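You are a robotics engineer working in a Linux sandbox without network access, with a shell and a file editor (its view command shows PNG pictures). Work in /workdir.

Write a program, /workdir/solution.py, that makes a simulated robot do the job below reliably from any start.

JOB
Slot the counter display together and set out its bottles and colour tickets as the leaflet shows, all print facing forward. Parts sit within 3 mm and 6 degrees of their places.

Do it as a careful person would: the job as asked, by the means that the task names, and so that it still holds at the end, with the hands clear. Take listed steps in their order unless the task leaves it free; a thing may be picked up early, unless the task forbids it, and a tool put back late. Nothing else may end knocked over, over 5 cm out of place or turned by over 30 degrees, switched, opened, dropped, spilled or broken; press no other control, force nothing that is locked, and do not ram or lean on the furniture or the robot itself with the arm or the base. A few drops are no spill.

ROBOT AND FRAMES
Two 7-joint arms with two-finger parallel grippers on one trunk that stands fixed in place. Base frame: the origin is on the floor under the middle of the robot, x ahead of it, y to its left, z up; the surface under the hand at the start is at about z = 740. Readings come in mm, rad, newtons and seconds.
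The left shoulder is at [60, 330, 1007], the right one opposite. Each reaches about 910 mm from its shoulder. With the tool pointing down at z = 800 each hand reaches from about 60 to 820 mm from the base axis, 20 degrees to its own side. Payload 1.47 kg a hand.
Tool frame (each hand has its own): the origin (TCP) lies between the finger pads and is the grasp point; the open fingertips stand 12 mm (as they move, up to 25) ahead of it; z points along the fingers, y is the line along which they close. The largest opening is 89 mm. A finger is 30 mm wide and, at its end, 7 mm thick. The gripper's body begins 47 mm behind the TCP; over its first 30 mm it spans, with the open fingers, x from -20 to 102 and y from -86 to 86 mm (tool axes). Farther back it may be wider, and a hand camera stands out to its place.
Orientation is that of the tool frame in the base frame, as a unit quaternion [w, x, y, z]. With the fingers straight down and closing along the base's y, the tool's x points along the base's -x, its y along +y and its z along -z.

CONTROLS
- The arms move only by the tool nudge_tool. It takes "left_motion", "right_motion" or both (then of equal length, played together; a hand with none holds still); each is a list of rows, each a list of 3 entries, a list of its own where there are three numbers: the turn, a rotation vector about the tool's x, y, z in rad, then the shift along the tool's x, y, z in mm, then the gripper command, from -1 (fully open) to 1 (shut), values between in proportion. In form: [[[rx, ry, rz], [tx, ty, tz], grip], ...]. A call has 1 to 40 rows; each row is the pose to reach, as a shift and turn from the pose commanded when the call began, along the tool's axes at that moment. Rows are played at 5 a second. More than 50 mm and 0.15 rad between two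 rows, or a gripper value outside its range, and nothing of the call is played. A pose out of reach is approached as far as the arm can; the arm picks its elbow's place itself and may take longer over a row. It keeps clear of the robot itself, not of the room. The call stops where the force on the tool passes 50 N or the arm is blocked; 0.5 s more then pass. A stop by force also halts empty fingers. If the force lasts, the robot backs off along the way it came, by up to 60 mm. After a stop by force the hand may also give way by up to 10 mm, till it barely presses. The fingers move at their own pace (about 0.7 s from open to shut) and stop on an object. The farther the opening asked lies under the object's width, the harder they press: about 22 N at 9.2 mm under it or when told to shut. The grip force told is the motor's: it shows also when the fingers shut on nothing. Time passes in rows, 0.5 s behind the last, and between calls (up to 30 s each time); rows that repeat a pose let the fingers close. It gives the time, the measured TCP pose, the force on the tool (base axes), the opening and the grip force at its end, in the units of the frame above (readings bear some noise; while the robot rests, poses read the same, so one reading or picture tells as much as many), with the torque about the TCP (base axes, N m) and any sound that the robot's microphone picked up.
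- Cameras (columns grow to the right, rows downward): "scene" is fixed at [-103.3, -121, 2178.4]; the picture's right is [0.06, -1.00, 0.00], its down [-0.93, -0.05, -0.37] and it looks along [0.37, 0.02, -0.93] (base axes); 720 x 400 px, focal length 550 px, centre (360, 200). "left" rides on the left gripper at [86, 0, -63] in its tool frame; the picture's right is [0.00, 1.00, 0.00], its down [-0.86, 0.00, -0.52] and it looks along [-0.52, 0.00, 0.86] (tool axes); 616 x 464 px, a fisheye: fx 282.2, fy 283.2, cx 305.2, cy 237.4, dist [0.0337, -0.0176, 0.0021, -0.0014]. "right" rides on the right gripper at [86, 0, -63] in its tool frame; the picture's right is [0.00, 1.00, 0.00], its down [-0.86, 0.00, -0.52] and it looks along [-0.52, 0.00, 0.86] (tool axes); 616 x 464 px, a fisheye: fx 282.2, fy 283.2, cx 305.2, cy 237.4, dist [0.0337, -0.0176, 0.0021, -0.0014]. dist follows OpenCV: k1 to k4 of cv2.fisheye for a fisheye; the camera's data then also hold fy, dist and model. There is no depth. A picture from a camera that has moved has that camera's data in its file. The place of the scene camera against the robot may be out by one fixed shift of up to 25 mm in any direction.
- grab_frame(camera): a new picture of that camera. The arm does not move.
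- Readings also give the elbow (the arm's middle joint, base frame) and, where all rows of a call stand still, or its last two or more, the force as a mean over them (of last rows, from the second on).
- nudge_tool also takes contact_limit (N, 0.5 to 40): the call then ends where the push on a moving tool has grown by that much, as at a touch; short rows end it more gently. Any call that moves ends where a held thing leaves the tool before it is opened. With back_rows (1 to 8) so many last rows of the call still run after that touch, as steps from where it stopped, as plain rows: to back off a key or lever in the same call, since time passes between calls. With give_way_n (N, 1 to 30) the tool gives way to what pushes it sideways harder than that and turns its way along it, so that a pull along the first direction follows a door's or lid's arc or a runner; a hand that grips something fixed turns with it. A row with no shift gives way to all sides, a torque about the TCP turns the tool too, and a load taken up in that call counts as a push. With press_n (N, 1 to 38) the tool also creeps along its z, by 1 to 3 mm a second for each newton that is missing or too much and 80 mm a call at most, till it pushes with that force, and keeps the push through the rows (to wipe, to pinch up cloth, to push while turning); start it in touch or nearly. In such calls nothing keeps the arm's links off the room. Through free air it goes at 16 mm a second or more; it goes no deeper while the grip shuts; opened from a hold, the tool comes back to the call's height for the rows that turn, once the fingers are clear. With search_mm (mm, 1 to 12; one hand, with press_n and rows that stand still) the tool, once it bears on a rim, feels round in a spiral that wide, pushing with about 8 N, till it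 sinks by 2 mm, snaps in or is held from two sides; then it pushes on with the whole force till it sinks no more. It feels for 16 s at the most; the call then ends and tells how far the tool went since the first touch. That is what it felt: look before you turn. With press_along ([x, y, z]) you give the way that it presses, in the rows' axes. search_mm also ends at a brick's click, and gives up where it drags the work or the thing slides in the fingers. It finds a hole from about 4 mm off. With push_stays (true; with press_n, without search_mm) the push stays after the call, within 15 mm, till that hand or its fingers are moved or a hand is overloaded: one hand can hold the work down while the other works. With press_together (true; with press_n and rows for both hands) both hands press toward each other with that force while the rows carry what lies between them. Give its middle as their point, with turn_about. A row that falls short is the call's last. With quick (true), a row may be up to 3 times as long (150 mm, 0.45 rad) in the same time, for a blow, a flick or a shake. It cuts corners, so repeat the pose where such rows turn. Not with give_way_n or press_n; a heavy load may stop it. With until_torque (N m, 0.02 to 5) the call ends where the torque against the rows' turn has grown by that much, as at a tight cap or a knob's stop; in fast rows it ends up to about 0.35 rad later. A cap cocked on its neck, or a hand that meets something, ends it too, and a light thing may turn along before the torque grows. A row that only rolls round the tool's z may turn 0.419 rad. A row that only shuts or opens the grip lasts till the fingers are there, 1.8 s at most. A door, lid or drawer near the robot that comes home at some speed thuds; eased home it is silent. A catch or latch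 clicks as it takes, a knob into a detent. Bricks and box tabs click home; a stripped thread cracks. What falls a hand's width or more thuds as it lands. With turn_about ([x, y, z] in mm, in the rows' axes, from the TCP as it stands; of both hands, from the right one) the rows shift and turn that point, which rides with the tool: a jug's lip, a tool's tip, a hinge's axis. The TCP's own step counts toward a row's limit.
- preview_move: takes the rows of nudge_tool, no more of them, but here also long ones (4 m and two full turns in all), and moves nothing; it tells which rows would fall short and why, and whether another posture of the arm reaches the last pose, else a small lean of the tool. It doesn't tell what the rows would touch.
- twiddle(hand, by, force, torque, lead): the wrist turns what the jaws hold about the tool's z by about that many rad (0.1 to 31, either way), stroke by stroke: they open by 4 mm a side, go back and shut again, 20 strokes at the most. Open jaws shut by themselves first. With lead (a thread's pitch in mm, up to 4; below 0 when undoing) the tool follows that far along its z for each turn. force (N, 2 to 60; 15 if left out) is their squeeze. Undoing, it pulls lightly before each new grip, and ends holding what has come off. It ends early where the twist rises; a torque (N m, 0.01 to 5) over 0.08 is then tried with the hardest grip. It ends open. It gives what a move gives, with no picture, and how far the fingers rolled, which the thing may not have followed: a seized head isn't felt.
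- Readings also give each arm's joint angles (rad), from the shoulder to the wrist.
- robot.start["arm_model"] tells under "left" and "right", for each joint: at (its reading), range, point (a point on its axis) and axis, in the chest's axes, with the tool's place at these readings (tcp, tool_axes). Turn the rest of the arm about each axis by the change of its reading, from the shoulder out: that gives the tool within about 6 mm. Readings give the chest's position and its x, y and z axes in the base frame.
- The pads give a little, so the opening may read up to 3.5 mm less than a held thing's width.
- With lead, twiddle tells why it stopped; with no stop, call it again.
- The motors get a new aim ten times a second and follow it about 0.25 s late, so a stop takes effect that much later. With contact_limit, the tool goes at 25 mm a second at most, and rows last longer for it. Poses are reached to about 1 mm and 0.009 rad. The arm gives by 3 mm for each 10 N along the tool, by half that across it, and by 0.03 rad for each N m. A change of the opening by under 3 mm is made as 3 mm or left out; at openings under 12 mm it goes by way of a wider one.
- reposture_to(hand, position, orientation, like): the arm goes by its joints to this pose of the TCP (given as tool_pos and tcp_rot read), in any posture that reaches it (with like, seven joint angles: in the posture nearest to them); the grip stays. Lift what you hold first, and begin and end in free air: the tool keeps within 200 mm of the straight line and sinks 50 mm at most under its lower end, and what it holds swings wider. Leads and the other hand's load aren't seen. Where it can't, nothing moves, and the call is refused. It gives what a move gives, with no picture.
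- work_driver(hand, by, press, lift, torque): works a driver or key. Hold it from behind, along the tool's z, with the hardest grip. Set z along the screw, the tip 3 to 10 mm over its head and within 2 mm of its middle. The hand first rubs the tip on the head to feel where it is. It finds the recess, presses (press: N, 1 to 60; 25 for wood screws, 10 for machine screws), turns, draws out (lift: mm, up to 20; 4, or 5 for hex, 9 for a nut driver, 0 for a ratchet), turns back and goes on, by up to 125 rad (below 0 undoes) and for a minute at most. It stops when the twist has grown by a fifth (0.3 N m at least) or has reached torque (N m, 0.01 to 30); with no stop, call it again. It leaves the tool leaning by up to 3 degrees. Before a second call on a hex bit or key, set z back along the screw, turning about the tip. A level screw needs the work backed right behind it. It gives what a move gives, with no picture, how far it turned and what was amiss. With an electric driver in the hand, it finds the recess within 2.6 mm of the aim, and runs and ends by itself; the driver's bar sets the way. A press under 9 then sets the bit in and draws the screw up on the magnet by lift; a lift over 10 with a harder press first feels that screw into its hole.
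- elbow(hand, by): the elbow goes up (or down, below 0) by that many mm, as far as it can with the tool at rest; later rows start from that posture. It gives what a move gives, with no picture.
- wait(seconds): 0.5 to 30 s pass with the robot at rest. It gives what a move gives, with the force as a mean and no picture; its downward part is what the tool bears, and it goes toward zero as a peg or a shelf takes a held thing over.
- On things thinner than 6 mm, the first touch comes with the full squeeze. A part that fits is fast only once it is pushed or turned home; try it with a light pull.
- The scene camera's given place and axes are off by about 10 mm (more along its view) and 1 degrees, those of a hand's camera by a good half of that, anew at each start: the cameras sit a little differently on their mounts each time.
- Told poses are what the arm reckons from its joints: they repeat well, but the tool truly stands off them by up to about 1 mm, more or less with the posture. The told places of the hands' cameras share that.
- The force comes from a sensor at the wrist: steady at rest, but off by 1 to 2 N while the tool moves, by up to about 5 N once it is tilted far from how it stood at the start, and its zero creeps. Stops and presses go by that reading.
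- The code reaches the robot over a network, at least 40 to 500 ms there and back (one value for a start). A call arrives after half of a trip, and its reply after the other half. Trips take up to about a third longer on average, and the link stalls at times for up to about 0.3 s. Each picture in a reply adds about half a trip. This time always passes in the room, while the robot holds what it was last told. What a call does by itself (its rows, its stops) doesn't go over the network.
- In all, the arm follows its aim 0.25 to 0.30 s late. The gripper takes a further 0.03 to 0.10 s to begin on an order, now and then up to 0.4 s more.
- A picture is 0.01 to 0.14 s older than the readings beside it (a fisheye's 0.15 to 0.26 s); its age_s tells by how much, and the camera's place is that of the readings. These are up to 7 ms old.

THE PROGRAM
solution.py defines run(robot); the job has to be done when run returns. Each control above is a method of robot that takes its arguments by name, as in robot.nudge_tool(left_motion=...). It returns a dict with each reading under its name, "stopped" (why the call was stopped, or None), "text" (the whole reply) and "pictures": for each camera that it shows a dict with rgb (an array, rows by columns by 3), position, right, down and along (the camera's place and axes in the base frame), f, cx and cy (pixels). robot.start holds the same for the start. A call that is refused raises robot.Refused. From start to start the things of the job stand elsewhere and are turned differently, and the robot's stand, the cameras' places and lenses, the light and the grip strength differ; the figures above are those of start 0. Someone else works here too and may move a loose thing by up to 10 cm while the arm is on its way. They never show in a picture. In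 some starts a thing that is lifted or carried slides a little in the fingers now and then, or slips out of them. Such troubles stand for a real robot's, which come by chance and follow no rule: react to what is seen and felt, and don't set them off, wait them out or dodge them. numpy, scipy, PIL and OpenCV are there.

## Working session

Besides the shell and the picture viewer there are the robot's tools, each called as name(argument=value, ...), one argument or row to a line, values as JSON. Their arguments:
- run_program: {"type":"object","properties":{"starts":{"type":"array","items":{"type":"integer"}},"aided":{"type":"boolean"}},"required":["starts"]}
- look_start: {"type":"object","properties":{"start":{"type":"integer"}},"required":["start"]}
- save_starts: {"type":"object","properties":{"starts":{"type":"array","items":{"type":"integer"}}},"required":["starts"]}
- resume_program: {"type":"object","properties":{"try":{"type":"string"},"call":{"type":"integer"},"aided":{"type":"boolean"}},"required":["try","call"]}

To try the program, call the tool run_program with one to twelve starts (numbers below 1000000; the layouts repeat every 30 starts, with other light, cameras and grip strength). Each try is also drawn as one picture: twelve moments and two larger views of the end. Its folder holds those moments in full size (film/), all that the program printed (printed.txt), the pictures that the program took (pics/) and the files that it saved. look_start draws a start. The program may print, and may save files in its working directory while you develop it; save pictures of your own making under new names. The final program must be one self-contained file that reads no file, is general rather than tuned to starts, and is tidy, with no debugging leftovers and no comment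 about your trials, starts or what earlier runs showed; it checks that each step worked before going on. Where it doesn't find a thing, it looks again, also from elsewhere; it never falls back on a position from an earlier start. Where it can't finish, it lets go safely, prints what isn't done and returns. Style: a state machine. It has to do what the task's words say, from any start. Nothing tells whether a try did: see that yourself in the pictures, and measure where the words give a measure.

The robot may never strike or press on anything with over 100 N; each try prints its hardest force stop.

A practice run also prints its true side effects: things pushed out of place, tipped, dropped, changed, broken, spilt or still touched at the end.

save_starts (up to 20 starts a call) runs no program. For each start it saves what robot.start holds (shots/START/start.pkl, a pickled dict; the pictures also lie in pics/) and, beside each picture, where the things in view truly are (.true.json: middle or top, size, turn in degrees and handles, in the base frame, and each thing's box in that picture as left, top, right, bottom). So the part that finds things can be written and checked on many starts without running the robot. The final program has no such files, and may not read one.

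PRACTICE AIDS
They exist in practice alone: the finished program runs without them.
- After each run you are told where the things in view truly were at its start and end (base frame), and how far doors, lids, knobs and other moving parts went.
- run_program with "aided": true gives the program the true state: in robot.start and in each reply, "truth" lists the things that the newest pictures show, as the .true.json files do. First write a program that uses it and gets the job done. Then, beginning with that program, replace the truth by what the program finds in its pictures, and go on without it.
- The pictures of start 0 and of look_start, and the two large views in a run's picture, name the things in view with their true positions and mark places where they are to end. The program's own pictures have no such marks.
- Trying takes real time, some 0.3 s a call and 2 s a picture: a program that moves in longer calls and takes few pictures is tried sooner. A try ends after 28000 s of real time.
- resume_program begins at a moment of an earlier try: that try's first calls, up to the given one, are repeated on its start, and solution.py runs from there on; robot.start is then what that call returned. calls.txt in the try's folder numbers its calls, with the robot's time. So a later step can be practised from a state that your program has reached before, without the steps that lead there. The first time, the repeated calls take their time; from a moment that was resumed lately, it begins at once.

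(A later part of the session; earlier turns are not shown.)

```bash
                self.lower(there, caught + 1.2, 5, 2)
            if not self.lower(there, caught - 3.5, 2.5 if probe.any() else 4, .9) or self.stand()[2] < max(SEAT_PLAY, caught - 2):
                return there
        raise Trouble(f'the {self.place.thing.name} does not go in')

    def insert(self):
        """Feels the thing down into its seat."""
        arm, place, offset = self.grasp.arm, self.place, np.zeros(2)
        if arm.feel(arm.eased(raised(self.target @ arm.grip, place.depth + 14)), 3, 4):
            raise Trouble(f'the {place.thing.name} met something over its place')
        arm.settle(raised(self.target @ arm.grip, place.depth + 9))
        marks = [(place.depth + 5, 2)]
        for height, _ in [*place.stages, (0, '')]:
            marks += [(height + 2, 2.5), (height - 2.5, .9)]
        for height, step in marks:
            while height < self.stand()[2] - .5 and self.lower(offset, height, 2.5, step):
                if self.stand()[2] < SEAT_PLAY or not place.stages:
                    return self.release
                offset = self.wriggle(offset)
        if not self.lower(offset, -9, 2.5, .9):
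            raise Trouble(f'nothing bears the {place.thing.name}')
        return self.release

    def release(self):
        """Lets go; a long thing could have turned in the fingers, so a picture has to show both its ends down."""
        arm, place, thing = self.grasp.arm, self.place, self.place.thing
        if place.entry:
            aside = carried(inverse(self.base.pose @ place.seat), thing.pose[:3, 3])[1]
            if abs(aside) > 1:
                arm.feel(shift(*self.base.pose[:3, 1] * -aside) @ frame(arm.pose[:3, 3], arm.asked_axes), 3, 1)
        if thing.kind in ('panel', 'strip', 'tier') and self.measure_held(self.snap(self.other(arm))) > .45:
            ends = thing.shape.points[thing.shape.points[:, 2] < 13]
            if (carried(inverse(self.target) @ thing.pose, ends) - ends)[:, 2].max() > 5:
                arm.grip = inverse(thing.pose) @ arm.pose
                raise Trouble(f'the {thing.name} is not down in its seat')
        thing.pose, others, here = self.target, self.obstacles(), frame(arm.pose[:3, 3], arm.asked_axes)
        room = [(min(1.5, clearance(arm.boxes(shift(-back, 0, 0) @ here, arm.width + more), others)) - back / 9, more, back)
                for more in (5.5, 8) + (11,) * (thing.kind != 'tier') for back in (0, 1.5)]
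        _, more, back = max(room)
        arm.load, here = None, shift(-back, 0, 0) @ here
        arm.set_fingers(arm.width + more, here)
        return self.withdraw

    def withdraw(self):
        arm = self.grasp.arm
        here = frame(arm.pose[:3, 3], arm.asked_axes)
        arm.feel(raised(here, 16), 6, 4)
        hover = perch(arm, here, 45, self.obstacles(), None, 10)
        if hover is None or arm.feel(arm.eased(raised(here, 34)), 6, 5) or arm.feel(hover, 6, 5):
            self.rise(arm)
        return self.inspect

    def inspect(self):
        """Checks that the thing stays where it belongs."""
        place, thing, views = self.place, self.place.thing, self.snap(*self.arms)
        heights = np.array([raised(self.target, height) for height in np.arange(0, place.depth + 4, 3)])
        seeds = likeliest(views, thing, heights, 2.5, self.solids(thing), 1)
        doubt = SEATED.get(thing.kind, FIRM) if place.final else RESTING[thing.kind]
        share = self.best_fit(thing, views, [(self.target, doubt, self.target)] + [(seed, LOOSE, seed) for seed in seeds], self.anchors())
        DEV.fitted(self, 'inspect', views, [thing, self.base, *place.takers], share, self.target)  #DEV
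        DEV.note('misfit', *np.round(place.misfit(self.base), 2))  #DEV
        if share < .35:
            thing.lose()
        for arm in self.arms:
            arm.snags = []
        return self.choose

    # ---- states: trouble and the end

    def recover(self):
        """Gets the hands into free air, and goes on from what is then in them."""
        if self.room is None or self.place is None:
            return self.raise_arms
        for arm in self.arms:
            if arm.load and not arm.holds():
                arm.load.lose()
                arm.load = None
                arm.set_fingers(arm.width + 8)
            self.rise(arm)
        if self.grasp and self.grasp.arm.load:
            if self.place.tries % 3 == 0 and self.place.final:
                return self.put_back
            self.place.tries += 1
            return self.carry if self.place.tries <= MOST_TRIES else self.stop
        for arm in self.arms:
            self.go_home(arm)
        return self.choose

    def put_back(self):
        """Returns a thing that will not go in to where it came from, to be grasped anew."""
        thing = self.place.thing
        stages = {'bottle': [], 'tier': [], 'panel': [(10, 'y')]}.get(thing.kind, [(10, 'x')])
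        self.place, self.grasp.spin = Place(thing, inverse(self.base.pose) @ self.origin, stages, final=False), 0
        return self.carry

    def review(self):
        """Looks the whole display over, and once more takes up what is not as it should be."""
        self.reviews += 1
        views = self.tour(self.left, [((-20, 20, 60), -25, 40, 300)]) + self.tour(self.right, [((-20, -20, 60), 25, 40, 300)])
        DEV.review(self, views)  #DEV
        self.recheck(self.things, views)
        if self.reviews > 1 or all(thing.done for thing in self.things):
            return self.stop
        for place in self.places:
            place.thing.given_up, place.tries = False, min(place.tries, MOST_TRIES - 3)
        return self.choose

    def stop(self):
        """Sets down what is still held, takes the hands away and tells how the job stands."""
        for arm in self.arms:
            try:
                if arm.load:
                    arm.feel(raised(arm.pose, -150), 3, 4)
                    arm.load = None
                    arm.set_fingers(arm.width + 10)
                    self.rise(arm)
                self.go_home(arm)
            except Trouble as trouble:
                print(f'trouble: {trouble}')
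        undone = [thing.name for thing in self.things if not thing.done]
        print('not done: ' + ', '.join(undone) if undone else 'the display is complete')
        DEV.finish(self)  #DEV
        return None


def run(robot):
    job = Job(robot)
    job.run(job.raise_arms)
E
python - <<'E'
def edit(p,*pairs):
    s=open(p).read()
    for a,b in pairs:
        assert a in s,a
        s=s.replace(a,b)
    open(p,'w').write(s)
edit('/workdir/src/a_geometry.py',
("PANEL_X, TICKET_X, TICKET_DEPTH = 9., -84., 12.","PANEL_X, TICKET_X, MARK_X, TICKET_DEPTH = 9., -84., -90.5, 12."),
("LEAFLET = placed(shift(178, -405, TABLE_Z) @ turn('z', 7) @ turn('y', 30), blocks","LEAFLET_FOOT = shift(178, -405, TABLE_Z) @ turn('z', 7)\nLEAFLET = placed(LEAFLET_FOOT @ turn('y', 30), blocks"))
edit('/workdir/src/d_plan.py',
("self.depth, self.tries = stages[0][0] if stages else 0, 0","self.depth, self.tries = stages[0][0] if stages else 0, 0 if final else 1"),
('''

class Grasp:''','''
    def is_filled(self, base):
        distance, angle = self.misfit(base)
        return distance < 2.8 and angle < 5.5


class Grasp:'''))
edit('/workdir/src/e_job.py',("self.troubles, self.reviews = 0, 0","self.troubles, self.reviews, self.variant = 0, 0, 0"))
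edit('/workdir/src/dev.py',
("    def lowered(","""    def plan(s,job,g,goal,grasps):
        t=job.place.thing; s.note('plan',t.name,grasps.index(g),round(g.cost,1),g.arm.name,g.grip[:3,3].round(),round(heading(g.taking(t))),round(heading(g.giving(goal))),'lean',round(apart(attitude(heading(g.grip)),g.grip)[1]),g.tilt)
    def review(s,job,views):
        s.dump(job,'review',views,[t for t in job.things if t.pose is not None]); out=[]
        for t in job.things:
            if t.pose is not None:
                p=t.pose; h,c=fit(views,{t:LOOSE/2},job.solids,(4,2.5,2))[t]; out.append(f"{t.name}:{h/max(c,1):.2f}/{c}/{job.place_of(t).misfit(job.base)[0]:.1f}"); t.pose=p
        s.note(f'review f{s.k}',*out)
    def lowered("""),
("        vars(job).update(d['job']);","        vars(job).update(d['job']); job.room=d['job'].get('room',job.base.pose);"),
("if s.save and job.base.pose is not None:","if s.save and job.room is not None:"),
("'recover','survey'","'recover','back_off','survey'"))
E
sed -i "s/J.by={t.name/J.room=J.base.pose; J.by={t.name/" w/off.py; python src/build.py; cat w/sim.py w/all.sh
```

```text
1773 lines
"""kinematic stand-in: python sim.py layouts..  (planner + routes on truth, no vision)"""
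from off import *
import time,itertools
from tr import truth
from scipy.spatial.transform import Rotation as R
class Kin:
    def __init__(s,m,chest):
        s.at=np.array(m['at']); s.range=np.array(m['range']); s.pt=np.array(m['point'])+chest; s.ax=S.unit(np.array(m['axis']))
        s.T0=S.screw(S.unscrew(S.frame(np.array(m['tcp'])+chest,np.array(m['tool_axes']).T))); s.q=s.at.copy(); s.cmd=s.T0.copy(); s.open=88.8
    def fk(s,q):
        T=np.eye(4); P=[];A=[]
        Rs=R.from_rotvec(s.ax*(q-s.at)[:,None]).as_matrix()
        for i in range(7):
            P.append(T[:3,:3]@s.pt[i]+T[:3,3]); A.append(T[:3,:3]@s.ax[i]); T=T@S.frame(s.pt[i]-Rs[i]@s.pt[i],Rs[i])
        return T@s.T0,np.array(P),np.array(A)
    def step(s,goal,n=4):
        for _ in range(n):
            T,P,A=s.fk(s.q); e=np.r_[(goal[:3,3]-T[:3,3])/300,R.from_matrix(goal[:3,:3]@T[:3,:3].T).as_rotvec()]
            if np.linalg.norm(e)<3e-4: break
            J=np.vstack([np.cross(A,T[:3,3]-P).T/300,A.T]); dq=J.T@np.linalg.solve(J@J.T+1e-5*np.eye(6),e)
            s.q=np.clip(s.q+dq*min(1,.25/abs(dq).max()),s.range[:,0],s.range[:,1])
class Sim(Fake):
    def __init__(s,i):
        Fake.__init__(s,i); c=np.array(s.start['chest position']); s.k={h:Kin(s.start['arm_model'][h],c) for h in('left','right')}; s.clock=0; s.J=None; s.worst={}; s.maxsw=0
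    def reply(s,stopped=None):
        r={'stopped':stopped,'text':'','clock':s.clock,'chest position':s.start['chest position']}
        for h,k in s.k.items():
            T,P,A=k.fk(k.q); x,y,z,w=R.from_matrix(T[:3,:3]).as_quat()
            r.update({h+'_tool_pos':T[:3,3].round(1).tolist(),h+'_tcp_rot':[w,x,y,z],h+'_joint angles':k.q.round(3).tolist(),h+'_elbow':P[3].round().tolist(),h+'_opening':k.open,h+'_wrist_force':[0,0,0],h+'_ft_torque':[0,0,0]})
        return r
    def check(s,h):
        J=s.J; k=s.k[h]; T,P,A=k.fk(k.q); arm=getattr(J,h)
        if J.base.pose is None: return
        real=S.joined(S.bar(P[6]-100*T[:3,2],P[4],A[5],140,92),S.bar(P[4],P[3],A[3],125,95),S.bar(P[3],P[0],A[1],130,110))
        o=s.k['left' if h=='right' else 'right']; T2,P2,A2=o.fk(o.q)
        oth=S.joined(S.placed(T2,S.hand_boxes(o.open)),S.bar(P2[6]-100*T2[:3,2],P2[4],A2[5],140,92),S.bar(P2[4],P2[3],A2[3],125,95),S.bar(P2[3],P2[0],A2[1],130,110))
        hand=S.placed(T,S.hand_boxes(k.open))
        for name,g in (('wall',S.clearance(S.joined(real,hand),S.placed(J.base.pose,S.joined(S.WALL,S.LEAFLET)))),('link',S.clearance(real,J.solids(arm.load))),('arms',S.clearance(S.joined(real,hand),oth)),('limit',100*min((k.q-k.range[:,0]).min(),(k.range[:,1]-k.q).min()))):
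            if g<s.worst.get(name,(30,))[0]: s.worst[name]=(round(float(g)),h,J.place.thing.name if J.place else '',s.state)
        s.maxsw=max(s.maxsw,np.linalg.norm(arm.joints(T)[2]-P[3]))
    def nudge_tool(s,left_motion=None,right_motion=None,**o):
        h='left' if left_motion else 'right'; rows=left_motion or right_motion; k=s.k[h]; prev=np.zeros(6); J=s.J; stop=None; base=k.cmd
        assert len(rows)<=40
        for n,(r,t,g) in enumerate(rows):
            x=np.r_[t,r]; d=S.apart(S.screw(prev),S.screw(x)); prev=x
            if d[0]>50 or np.radians(d[1])>.15: raise s.Refused(f'row too long {d}')
        for n,(r,t,g) in enumerate(rows):
            k.cmd=S.screw(S.unscrew(base@S.screw(np.r_[t,r]))); arm=getattr(J,h)
            if arm.load and s.state=='insert':
                low=(k.cmd@S.inverse(arm.grip))[2,3]-J.target[2,3]
                if low<0: k.cmd=S.raised(k.cmd,-low); stop='as much as was asked'
            k.step(k.cmd); s.clock+=.2; want=(1-g)/2*89
            k.open=max(want,J.grasp.width) if want<1 else want
            if n%2==0 or n==len(rows)-1: s.check(h)
            if stop: break
        k.cmd=k.fk(k.q)[0]; s.clock+=.7
        return s.reply(stop)
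    def elbow(s,hand,by):
        k=s.k[hand]
        for _ in range(30):
            T,P,A=k.fk(k.q); J=np.vstack([np.cross(A,T[:3,3]-P).T/300,A.T]); n=np.linalg.svd(J)[2][-1]
            g=np.cross(A[:3],P[3]-P[:3])[:,2]@n[:3]
            if abs(g)<8: break
            q=k.q+n*np.sign(g)*.06
            if (q<k.range[:,0]+.03).any() or (q>k.range[:,1]-.03).any(): break
            k.q=q; k.step(k.cmd)
        s.check(hand); s.clock+=1.5; s.elbows=getattr(s,'elbows',0)+1; return s.reply()
    def wait(s,seconds): s.clock+=seconds; return s.reply()
    def preview_move(s,**a): return s.reply()
    def reposture_to(s,hand,position,orientation,like):
        k=s.k[hand]; w,x,y,z=orientation; k.cmd=S.frame(position,R.from_quat([x,y,z,w]).as_matrix()); q0=k.q; k.q=np.array(like); k.step(k.cmd,60); q1=k.q; s.clock+=2
        if abs(q1-like).max()>.05: print('   like off',np.round(like,2),q1.round(2))
        if s.J.base.pose is not None:
            s.elbows=getattr(s,'elbows',0)+1; k.q=(q0+q1)/2; d=S.apart(k.fk(k.q)[0],k.cmd); s.wander=max(getattr(s,'wander',(0,0)),(round(d[0]),round(d[1]))); s.check(hand); k.q=q1
        return s.reply()
def true_poses(J,i):
    T=truth(i); rng=np.random.default_rng(i); by=lambda n:[t for t in T if t['name']==n]
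    P=sorted(by('stepped side panel'),key=lambda t:-t['centre'][1]); base=S.shift(P[0]['centre'][0]-20,P[0]['centre'][1]+170,766); out={}
    def put(name,t,yaw=0,h=None):
        th=[x for x in J.things if x.name==name][0]; A=S.turn('z',yaw)
        if t['tilt']>45: A=S.turn('z',-90+(t['yaw']+90)%180-90)@S.turn('y',90)
        elif 'header' in name: A=S.turn('y',-t['tilt'])
        out[name]=S.shift(*t['centre'])@A@S.shift(0,0,-th.shape.height/2)
    put('left side panel',P[0]); put('right side panel',P[1])
    for n,t in zip(('middle rail','rear rail'),sorted(by('cross rail'),key=lambda t:t['centre'][0])): put(n,t)
    put('front sign',by('low front sign')[0]); put('header sign',by('tall header sign')[0])
    for c in('cream','gold'): t=by(c+' display tier')[0]; put(c+' tier',t,(t['yaw']+180)%180-90)
    for z in('tall','small'):
        for c,t in zip(rng.permutation(S.ORDER),by(z+' dummy bottle')):
            if t['tilt']>45: t=dict(t,yaw=t['yaw']+90)
            put(f'{z} {c} bottle',t)
    for c,h in zip(rng.permutation(S.ORDER),S.TICKET_HOLDERS): out[c+' ticket']=base@h
    return base,out
class SJ(S.Job):
    def snap(s,*arms): s.link.robot.clock+=1; return [None]*len(arms)
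    def find_base(s):
        focus=np.array([580,50,766.]); assert s.look(s.left,focus,s.left.bearing(focus),62,420)
        s.base.pose=s.truth[0]; return s.survey
    def locate(s,thing,views): thing.pose=s.truth[1][thing.name]
    def confirm(s,thing,views): return .9
    def measure_held(s,views):
        if len(views)<2 and s.link.robot.state=='align': S.DEV.note('NOVIEW',s.place.thing.name,len(views))
        return .9
    def best_fit(s,*a,**k): return .9
    def look(s,arm,focus,*a):
        v=S.Job.look(s,arm,focus,*a)
        if not v and s.link.robot.state!='align': S.DEV.note('nolook',arm.name,s.link.robot.state,s.place.thing.name if s.place else '',focus.round(),np.round(a))
        return v
    def review(s): return s.stop
S.fit=lambda views,doubts,*a,**k:{t:(.9,100) for t in doubts}
S.likeliest=lambda *a:[]
def run(i,verbose=False):
    rob=Sim(i); J=SJ(rob); rob.J=J; J.truth=true_poses(J,i); D=S.DEV; log=[]
    for n in('call','views','fitted','lowered','calibrated','found','finish','dump'): setattr(D,n,lambda *a,**k:None)
    def state(job,st): rob.state=st.__name__
    def note(*a):
        if a[0]=='plan' and rob.state=='choose': return
        if verbose or a[0] in('TROUBLE','nolook','NOVIEW') or (a[0]=='plan' and (not a[3] or a[3][0][0]>8)):
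            l=' '.join(str(x) for x in a).replace('np.float64','')
            if a[0]=='TROUBLE': l+=f' [{rob.state}: {J.place.thing.name if J.place else ""}]'
            if l not in log or verbose: log.append(l); print('  ',l,flush=True)
    D.state=state; D.note=note; S.print=lambda *a:None; t=time.time()
    J.run(J.raise_arms)
    print(f'L{i}',J.truth[0][:2,3],'undone',[t.name for t in J.things if not t.done][:3],'troubles',J.troubles,'clock',round(rob.clock),'cpu',round(time.time()-t),'sw',round(rob.maxsw),getattr(rob,'elbows',0),getattr(rob,'wander',0),{k:v for k,v in rob.worst.items() if v[0]<12},flush=True)
    return J
if __name__=='__main__':
    for i in sys.argv[1:]:
        if i!='v': run(int(i),'v' in sys.argv)
cd /workdir/w; export OMP_NUM_THREADS=1 OPENBLAS_NUM_THREADS=1
L="${@:-$(seq 0 29)}"
echo $L | tr ' ' '\n' | xargs -P2 -I{} sh -c 'timeout 400 python sim.py {} > /tmp/sim_{}.txt 2>&1'
for i in $L; do grep -v "plan .* ticket .*\[((\|plan gold.*((1[1-5]" /tmp/sim_$i.txt | cut -c1-330; done
```

```bash
cd /workdir; wc -l src/*.py; ls w runs
```

```text
  309 src/a_geometry.py
  255 src/b_vision.py
    8 src/build.py
  318 src/c_arm.py
  172 src/d_plan.py
   89 src/dev.py
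  630 src/e_job.py
   18 src/resume.py
 1799 total
runs:
003_start0
004_start0
005_start0
006_start0
007_start0
008_start0
009_start1
009_start2
009_start3
010_start0
011_start0
011_start2
012_start0
013_start0
014_start0
015_start0
016_start0
016_start1
016_start3
016_start6
016_start7
016_start8

w:
a.png
all.sh
b.png
b1.py
bench.py
cal0.npy
cal0.py
dbg.py
dbg2.py
gm.py
lg.sh
lib0.py
off.py
q.py
sheet0.png
sheet1.png
sheet2.png
sim.py
sw.py
t1.py
t2.py
tr.py
v.py
vis0.py
```

```bash
cd /workdir; cat src/a_geometry.py
```

```text
"""Builds the counter display and sets out its bottles and tickets, in the leaflet's order.

The hand cameras are calibrated on the display's base. Every part is found by fitting its outline
to pictures, carried by one hand while the other watches, felt into its place and checked again.
Lengths are in mm, poses are 4 x 4 matrices, and a part's origin is the middle of its foot.
"""
import itertools

import cv2
import numpy as np
from scipy.spatial.transform import Rotation


# ---------------------------------------------------------------- poses and boxes

def frame(place=(0, 0, 0), axes=np.eye(3)):
    pose = np.eye(4)
    pose[:3, :3], pose[:3, 3] = axes, place
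    return pose


def shift(x, y, z):
    return frame((x, y, z))


def turn(axis, degrees):
    a, b = {'x': (1, 2), 'y': (2, 0), 'z': (0, 1)}[axis]
    pose = np.eye(4)
    pose[a, a] = pose[b, b] = np.cos(np.radians(degrees))
    pose[b, a] = np.sin(np.radians(degrees))
    pose[a, b] = -pose[b, a]
    return pose


def inverse(pose):
    return np.linalg.inv(pose)


def carried(pose, points):
    return np.asarray(points, float) @ pose[:3, :3].T + pose[:3, 3]


def screw(step):
    """The pose for a shift and a rotation vector."""
    return frame(step[:3], Rotation.from_rotvec(step[3:]).as_matrix())


def unscrew(pose):
    return np.r_[pose[:3, 3], Rotation.from_matrix(pose[:3, :3]).as_rotvec()]


def apart(a, b):
    """Distance and angle (degrees) between two poses."""
    cosine = ((a[:3, :3] * b[:3, :3]).sum() - 1) / 2
    return np.linalg.norm(a[:3, 3] - b[:3, 3]), np.degrees(np.arccos(np.clip(cosine, -1, 1)))


def raised(pose, height):
    return shift(0, 0, height) @ pose


def heading(pose):
    """Turn about the vertical in degrees, told by the pose's y axis."""
    return np.degrees(np.arctan2(-pose[0, 1], pose[1, 1]))


def wrapped(degrees):
    return (degrees + 180) % 360 - 180


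def unit(vectors):
    return vectors / (np.linalg.norm(vectors, axis=-1, keepdims=True) + 1e-9)


def dot(a, b):
    return (a * b).sum(-1, keepdims=True)


def square_to(axis, vectors):
    """The direction of what is left of the vectors without their part along the axis."""
    return unit(vectors - axis * dot(vectors, axis))


def ramp(value, zero, one):
    return np.clip((value - zero) / (one - zero), 0, 1)


def blocks(*spans):
    """Boxes from (x0, x1, y0, y1, z0, z1); each is five rows: middle, three axes, half sizes."""
    spans = np.array(spans, float).reshape(-1, 3, 2)
    boxes = np.zeros((len(spans), 5, 3))
    boxes[:, 0], boxes[:, 1:4], boxes[:, 4] = spans.mean(2), np.eye(3), abs(spans[..., 1] - spans[..., 0]) / 2
    return boxes


def bar(start, end, side, width, depth):
    """A box round a line, with its width toward side; it overhangs both ends by half its depth."""
    along = unit(end - start)
    side = square_to(along, side)
    half = np.linalg.norm(end - start) / 2 + depth / 2, width / 2, depth / 2
    return np.array([[(start + end) / 2, along, side, np.cross(along, side), half]])


def placed(pose, boxes):
    moved = boxes.copy()
    moved[:, :4] = boxes[:, :4] @ pose[:3, :3].T
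    moved[:, 0] += pose[:3, 3]
    return moved


def grown(boxes, by):
    larger = boxes.copy()
    larger[:, 4] = np.maximum(boxes[:, 4] + by, .1)
    return larger


def joined(*groups):
    return np.concatenate([np.zeros((0, 5, 3)), *groups])


def extents(boxes):
    return (abs(boxes[:, 1:4]) * boxes[:, 4, :, None]).sum(1)


def inside(points, boxes):
    local = np.einsum('pbk,bik->pbi', points[:, None] - boxes[:, 0], boxes[:, 1:4])
    return (abs(local) <= boxes[:, 4]).all(2).any(1)


def clearance(these, those, enough=30.):
    """A lower bound of the gap between two sets of boxes, by separating axes."""
    rough = abs(these[:, None, 0] - those[:, 0]) - extents(these)[:, None] - extents(those)
    i, j = np.nonzero(rough.max(2) < enough)
    if not len(i):
        return enough
    a, b = these[i], those[j]
    axes = np.concatenate([a[:, 1:4], b[:, 1:4], unit(np.cross(a[:, 1:4, None], b[:, None, 1:4])).reshape(-1, 9, 3)], 1)
    gap = abs(axes @ (a[:, 0] - b[:, 0])[..., None])
    for box in (a, b):
        gap -= abs(axes @ box[:, 1:4].transpose(0, 2, 1)) @ box[:, 4, :, None]
    return min(enough, float(gap.max(1).min()))


def hidden(eye, points, boxes):
    """Which of the points have a box between them and the eye."""
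    covered = np.zeros(len(points), bool)
    offset, rays = boxes[:, 0] - eye, points - eye
    distance, radius = np.linalg.norm(offset, axis=1), np.linalg.norm(boxes[:, 4], axis=1)
    cone = np.where(distance > radius, np.sqrt(np.maximum(distance ** 2 - radius ** 2, 0)), -np.inf)
    i, j = np.nonzero(unit(rays) @ offset.T >= cone)
    origin = np.einsum('bik,bk->bi', boxes[:, 1:4], -offset)[j]
    ray = np.einsum('nik,nk->ni', boxes[j, 1:4], rays[i]) + 1e-9
    near, far = (-np.sign(ray) * boxes[j, 4] - origin) / ray, (np.sign(ray) * boxes[j, 4] - origin) / ray
    covered[i[np.maximum(near.max(1), 0) < np.minimum(far.min(1), 1)]] = True
    return covered


# ---------------------------------------------------------------- the kit

class Shape:
    """Boxes that stand for a part's body, and wires that give its outline from any side.

    A wire is a point of an edge, its direction, the normals of the faces beside it, the radius it
    is rounded with, and the part's colour there.
    """

    def __init__(self, boxes, wires, slack=.3):
        self.boxes, self.core = boxes, grown(boxes, -slack)
        self.points, self.along, self.one, self.other, self.radius, self.colours = map(np.array, zip(*wires))
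        self.height = (boxes[:, 0, 2] + extents(boxes)[:, 2]).max()
        self.middle = np.average(boxes[:, 0], axis=0, weights=boxes[:, 4].prod(1))

    def outline(self, eye, some=slice(None)):
        """Outline points, outward normals, and which of them count for an eye in the part's frame."""
        one, other = self.one[some], self.other[some]
        normal = unit(np.cross(self.along[some], self.points[some] - eye[..., None, :]))
        normal *= np.where((normal * (one + other)).sum(-1) < 0, -1, 1)[..., None]
        counts = ((normal * one).sum(-1) >= -.01) & ((normal * other).sum(-1) >= -.01)
        return self.points[some] + normal * self.radius[some, None], normal, counts


def spread(half, pitch):
    count = max(1, round(2 * half / pitch))
    return (np.arange(count) + .5) / count * 2 * half - half


def box_wires(boxes, colour, pitch, margin=0.):
    wires, axes = [], np.eye(3)
    for box, k, s, t in itertools.product(boxes, range(3), (-1, 1), (-1, 1)):
        one, other = s * axes[k - 1], t * axes[k - 2]
        if box[4, k] > margin + 1:
            points = box[0] + (one + other) * box[4] + spread(box[4, k] - margin, pitch)[:, None] * axes[k]
            buried = inside(points + .2 * (one - other), boxes) | inside(points + .2 * (other - one), boxes)
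            wires += [(point, axes[k], one, other, 0, colour) for point in points[~buried]]
    return wires


def slot_wires(middle, half, colour):
    wires, axes = [], np.eye(3)
    for k, s in itertools.product(range(2), (-1, 1)):
        out = s * axes[k]
        wires += [(middle - out * half[k] + t * axes[1 - k], axes[1 - k], out, out, 0, colour)
                  for t in spread(half[1 - k] - .5, 6)]
    return wires


def compass(count):
    """Level directions all round, each with the one square to it."""
    return [turn('z', 360 * k / count)[:3, :2].T for k in range(count)]


def ring_wires(radius, height, rounding, up, colour):
    return [(out * (radius - rounding) + [0, 0, height - up * rounding], along, out, (0, 0, up), rounding, colour)
            for out, along in compass(28)]


SIDE, COLUMNS = 112., (78., 26., -26., -78.)
PANEL_X, TICKET_X, MARK_X, TICKET_DEPTH = 9., -84., -90.5, 12.
MAT_Z, TABLE_Z = -18., -26.
CAP_RADIUS, CAP_HEIGHT, POCKET_DEPTH = 13.2, 18.5, 8.
POCKET_RADIUS = {'cream': 17., 'gold': 19.5}
ORDER = ('amber', 'blue', 'white', 'black')


def base_shape():
    boxes = blocks((-95, 95, -132, 132, MAT_Z, 0))
    wires = [w for w in box_wires(boxes, 'white', 8) if w[0][2] == 0]
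    for y in (SIDE, -SIDE):
        wires += slot_wires(np.array([PANEL_X, y, 0]), (45.4, 3.4), 'white')
    for y in COLUMNS:
        wires += slot_wires(np.array([TICKET_X, y, 0]), (2, 17.5), 'white')
    return Shape(boxes, wires)


def panel_shape():
    steps = [(-80, 46), (-72.4, 30), (-67.6, 46), (-44.5, 64), (-30.5, 46), (-22.9, 30), (-18.1, 46), (-8, 82),
             (15.5, 100), (29.5, 82), (37.1, 66), (41.9, 82), (53, 142), (64.1, 113), (68.9, 142), (80, 0)]
    boxes = blocks((-45, 45, -3, 3, 0, 12), *[(a, b, -3, 3, 12, top) for (a, top), (b, _) in zip(steps, steps[1:])])
    return Shape(boxes, box_wires(boxes, 'teal', 6))


def strip_shape(height, colour):
    ends = [(-2, 2, s * a, s * b, foot, height) for s in (-1, 1) for a, b, foot in ((108.5, 115.5, 16), (115.5, 124, 0))]
    boxes = blocks((-2, 2, -108.5, 108.5, 0, height), *ends)
    return Shape(boxes, box_wires(boxes, colour, 6))


def tier_shape(colour):
    boxes = blocks((-25, 25, -124, 124, 0, 12))
    slots = [w for y in (SIDE, -SIDE) for w in slot_wires(np.array([0, y, 12]), (7.4, 3.4), colour)]
    pockets = [((0, y, 12) - out * POCKET_RADIUS[colour], along, out, out, 0, colour)
               for y in COLUMNS for out, along in compass(14)]
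    return Shape(boxes, box_wires(boxes, colour, 8) + slots + pockets)


def bottle_shape(radius, height, colour):
    cap, neck, none = 'black' if colour == 'black' else 'white', height - CAP_HEIGHT, np.zeros(3)
    wires = (ring_wires(radius, 0, 4, -1, colour) + ring_wires(radius, neck - 2, 7, 1, colour)
             + ring_wires(CAP_RADIUS, neck, .5, -1, cap) + ring_wires(CAP_RADIUS, height, 1, 1, cap))
    for s in (-1, 1):
        wires += [((0, 0, z), (0, 0, s), none, none, radius, colour) for z in np.arange(6, neck - 9, 5)]
        wires += [((0, 0, z), (0, 0, s), none, none, CAP_RADIUS, cap) for z in np.arange(neck + 2, height - 1, 3)]
    slabs = blocks(*[(-.92 * r, .92 * r, -.53 * r, .53 * r, foot, top)
                     for r, foot, top in ((radius, 0, neck - 4), (CAP_RADIUS, neck - 4, height))])
    return Shape(joined(*[placed(turn('z', angle), slabs) for angle in (0, 60, 120)]), wires, slack=2.5)


def ticket_shape(colour):
    boxes = blocks((-1.5, 1.5, -17, 17, 0, 32))
    return Shape(boxes, box_wires(boxes, colour, 2.5, margin=2.5))


# The work place, from the base's top as it is first found: where the holders are, and what must not be touched.
PANEL_HOLDERS = [shift(19.5, y, MAT_Z) for y in (-170, -216)]
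STRIP_HOLDERS = [shift(x, 290, MAT_Z) for x in (-18.4, 19.6, 57.6, 95.6)]
TICKET_HOLDERS = [shift(-160.4, y, MAT_Z) for y in (96, 32, -32, -96)]
MAT = blocks((-224, 123, -440, 432, TABLE_Z, MAT_Z))
TABLE = blocks((-247, 450, -678, 680, TABLE_Z - 30, TABLE_Z))
WALL = blocks((-1200, 700, -900, -692, -700, 900))
LEAFLET_FOOT = shift(178, -405, TABLE_Z) @ turn('z', 7)
LEAFLET = placed(LEAFLET_FOOT @ turn('y', 30), blocks((-5, 60, -220, 220, 0, 310)))
CLOTH = blocks((110, 400, 380, 680, TABLE_Z, 60))
HOLDERS = joined(
    *[placed(at, blocks((x - 8, x + 8, s * 3.5, s * 9.5, 0, 10))) for at in PANEL_HOLDERS for x in (-32, 32) for s in (-1, 1)],
    *[placed(at, blocks((s * 2.5, s * 8.5, y - 8, y + 8, 0, 10))) for at in STRIP_HOLDERS for y in (-80, 80) for s in (-1, 1)],
    *[placed(at, blocks((s * 2, s * 8, -13, 13, 0, 10))) for at in TICKET_HOLDERS for s in (-1, 1)])


class Thing:
    """A part: its pose (None while it is not found), and where it stands in the job.

    A part is vouched for when it has been missed, and then found again in the same place.
    """

    def __init__(self, name, kind, shape, colour, diameter=0.):
        self.name, self.kind, self.shape, self.colour, self.diameter = name, kind, shape, colour, diameter
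        self.pose, self.last_place, self.done, self.given_up, self.vouched = None, None, False, False, False

    def lose(self):
        self.pose, self.last_place, self.done = None, self.middle(), False

    def lies(self):
        return self.pose[2, 2] < .7

    def boxes(self):
        return placed(self.pose, self.shape.boxes)

    def middle(self):
        return carried(self.pose, self.shape.middle)
```

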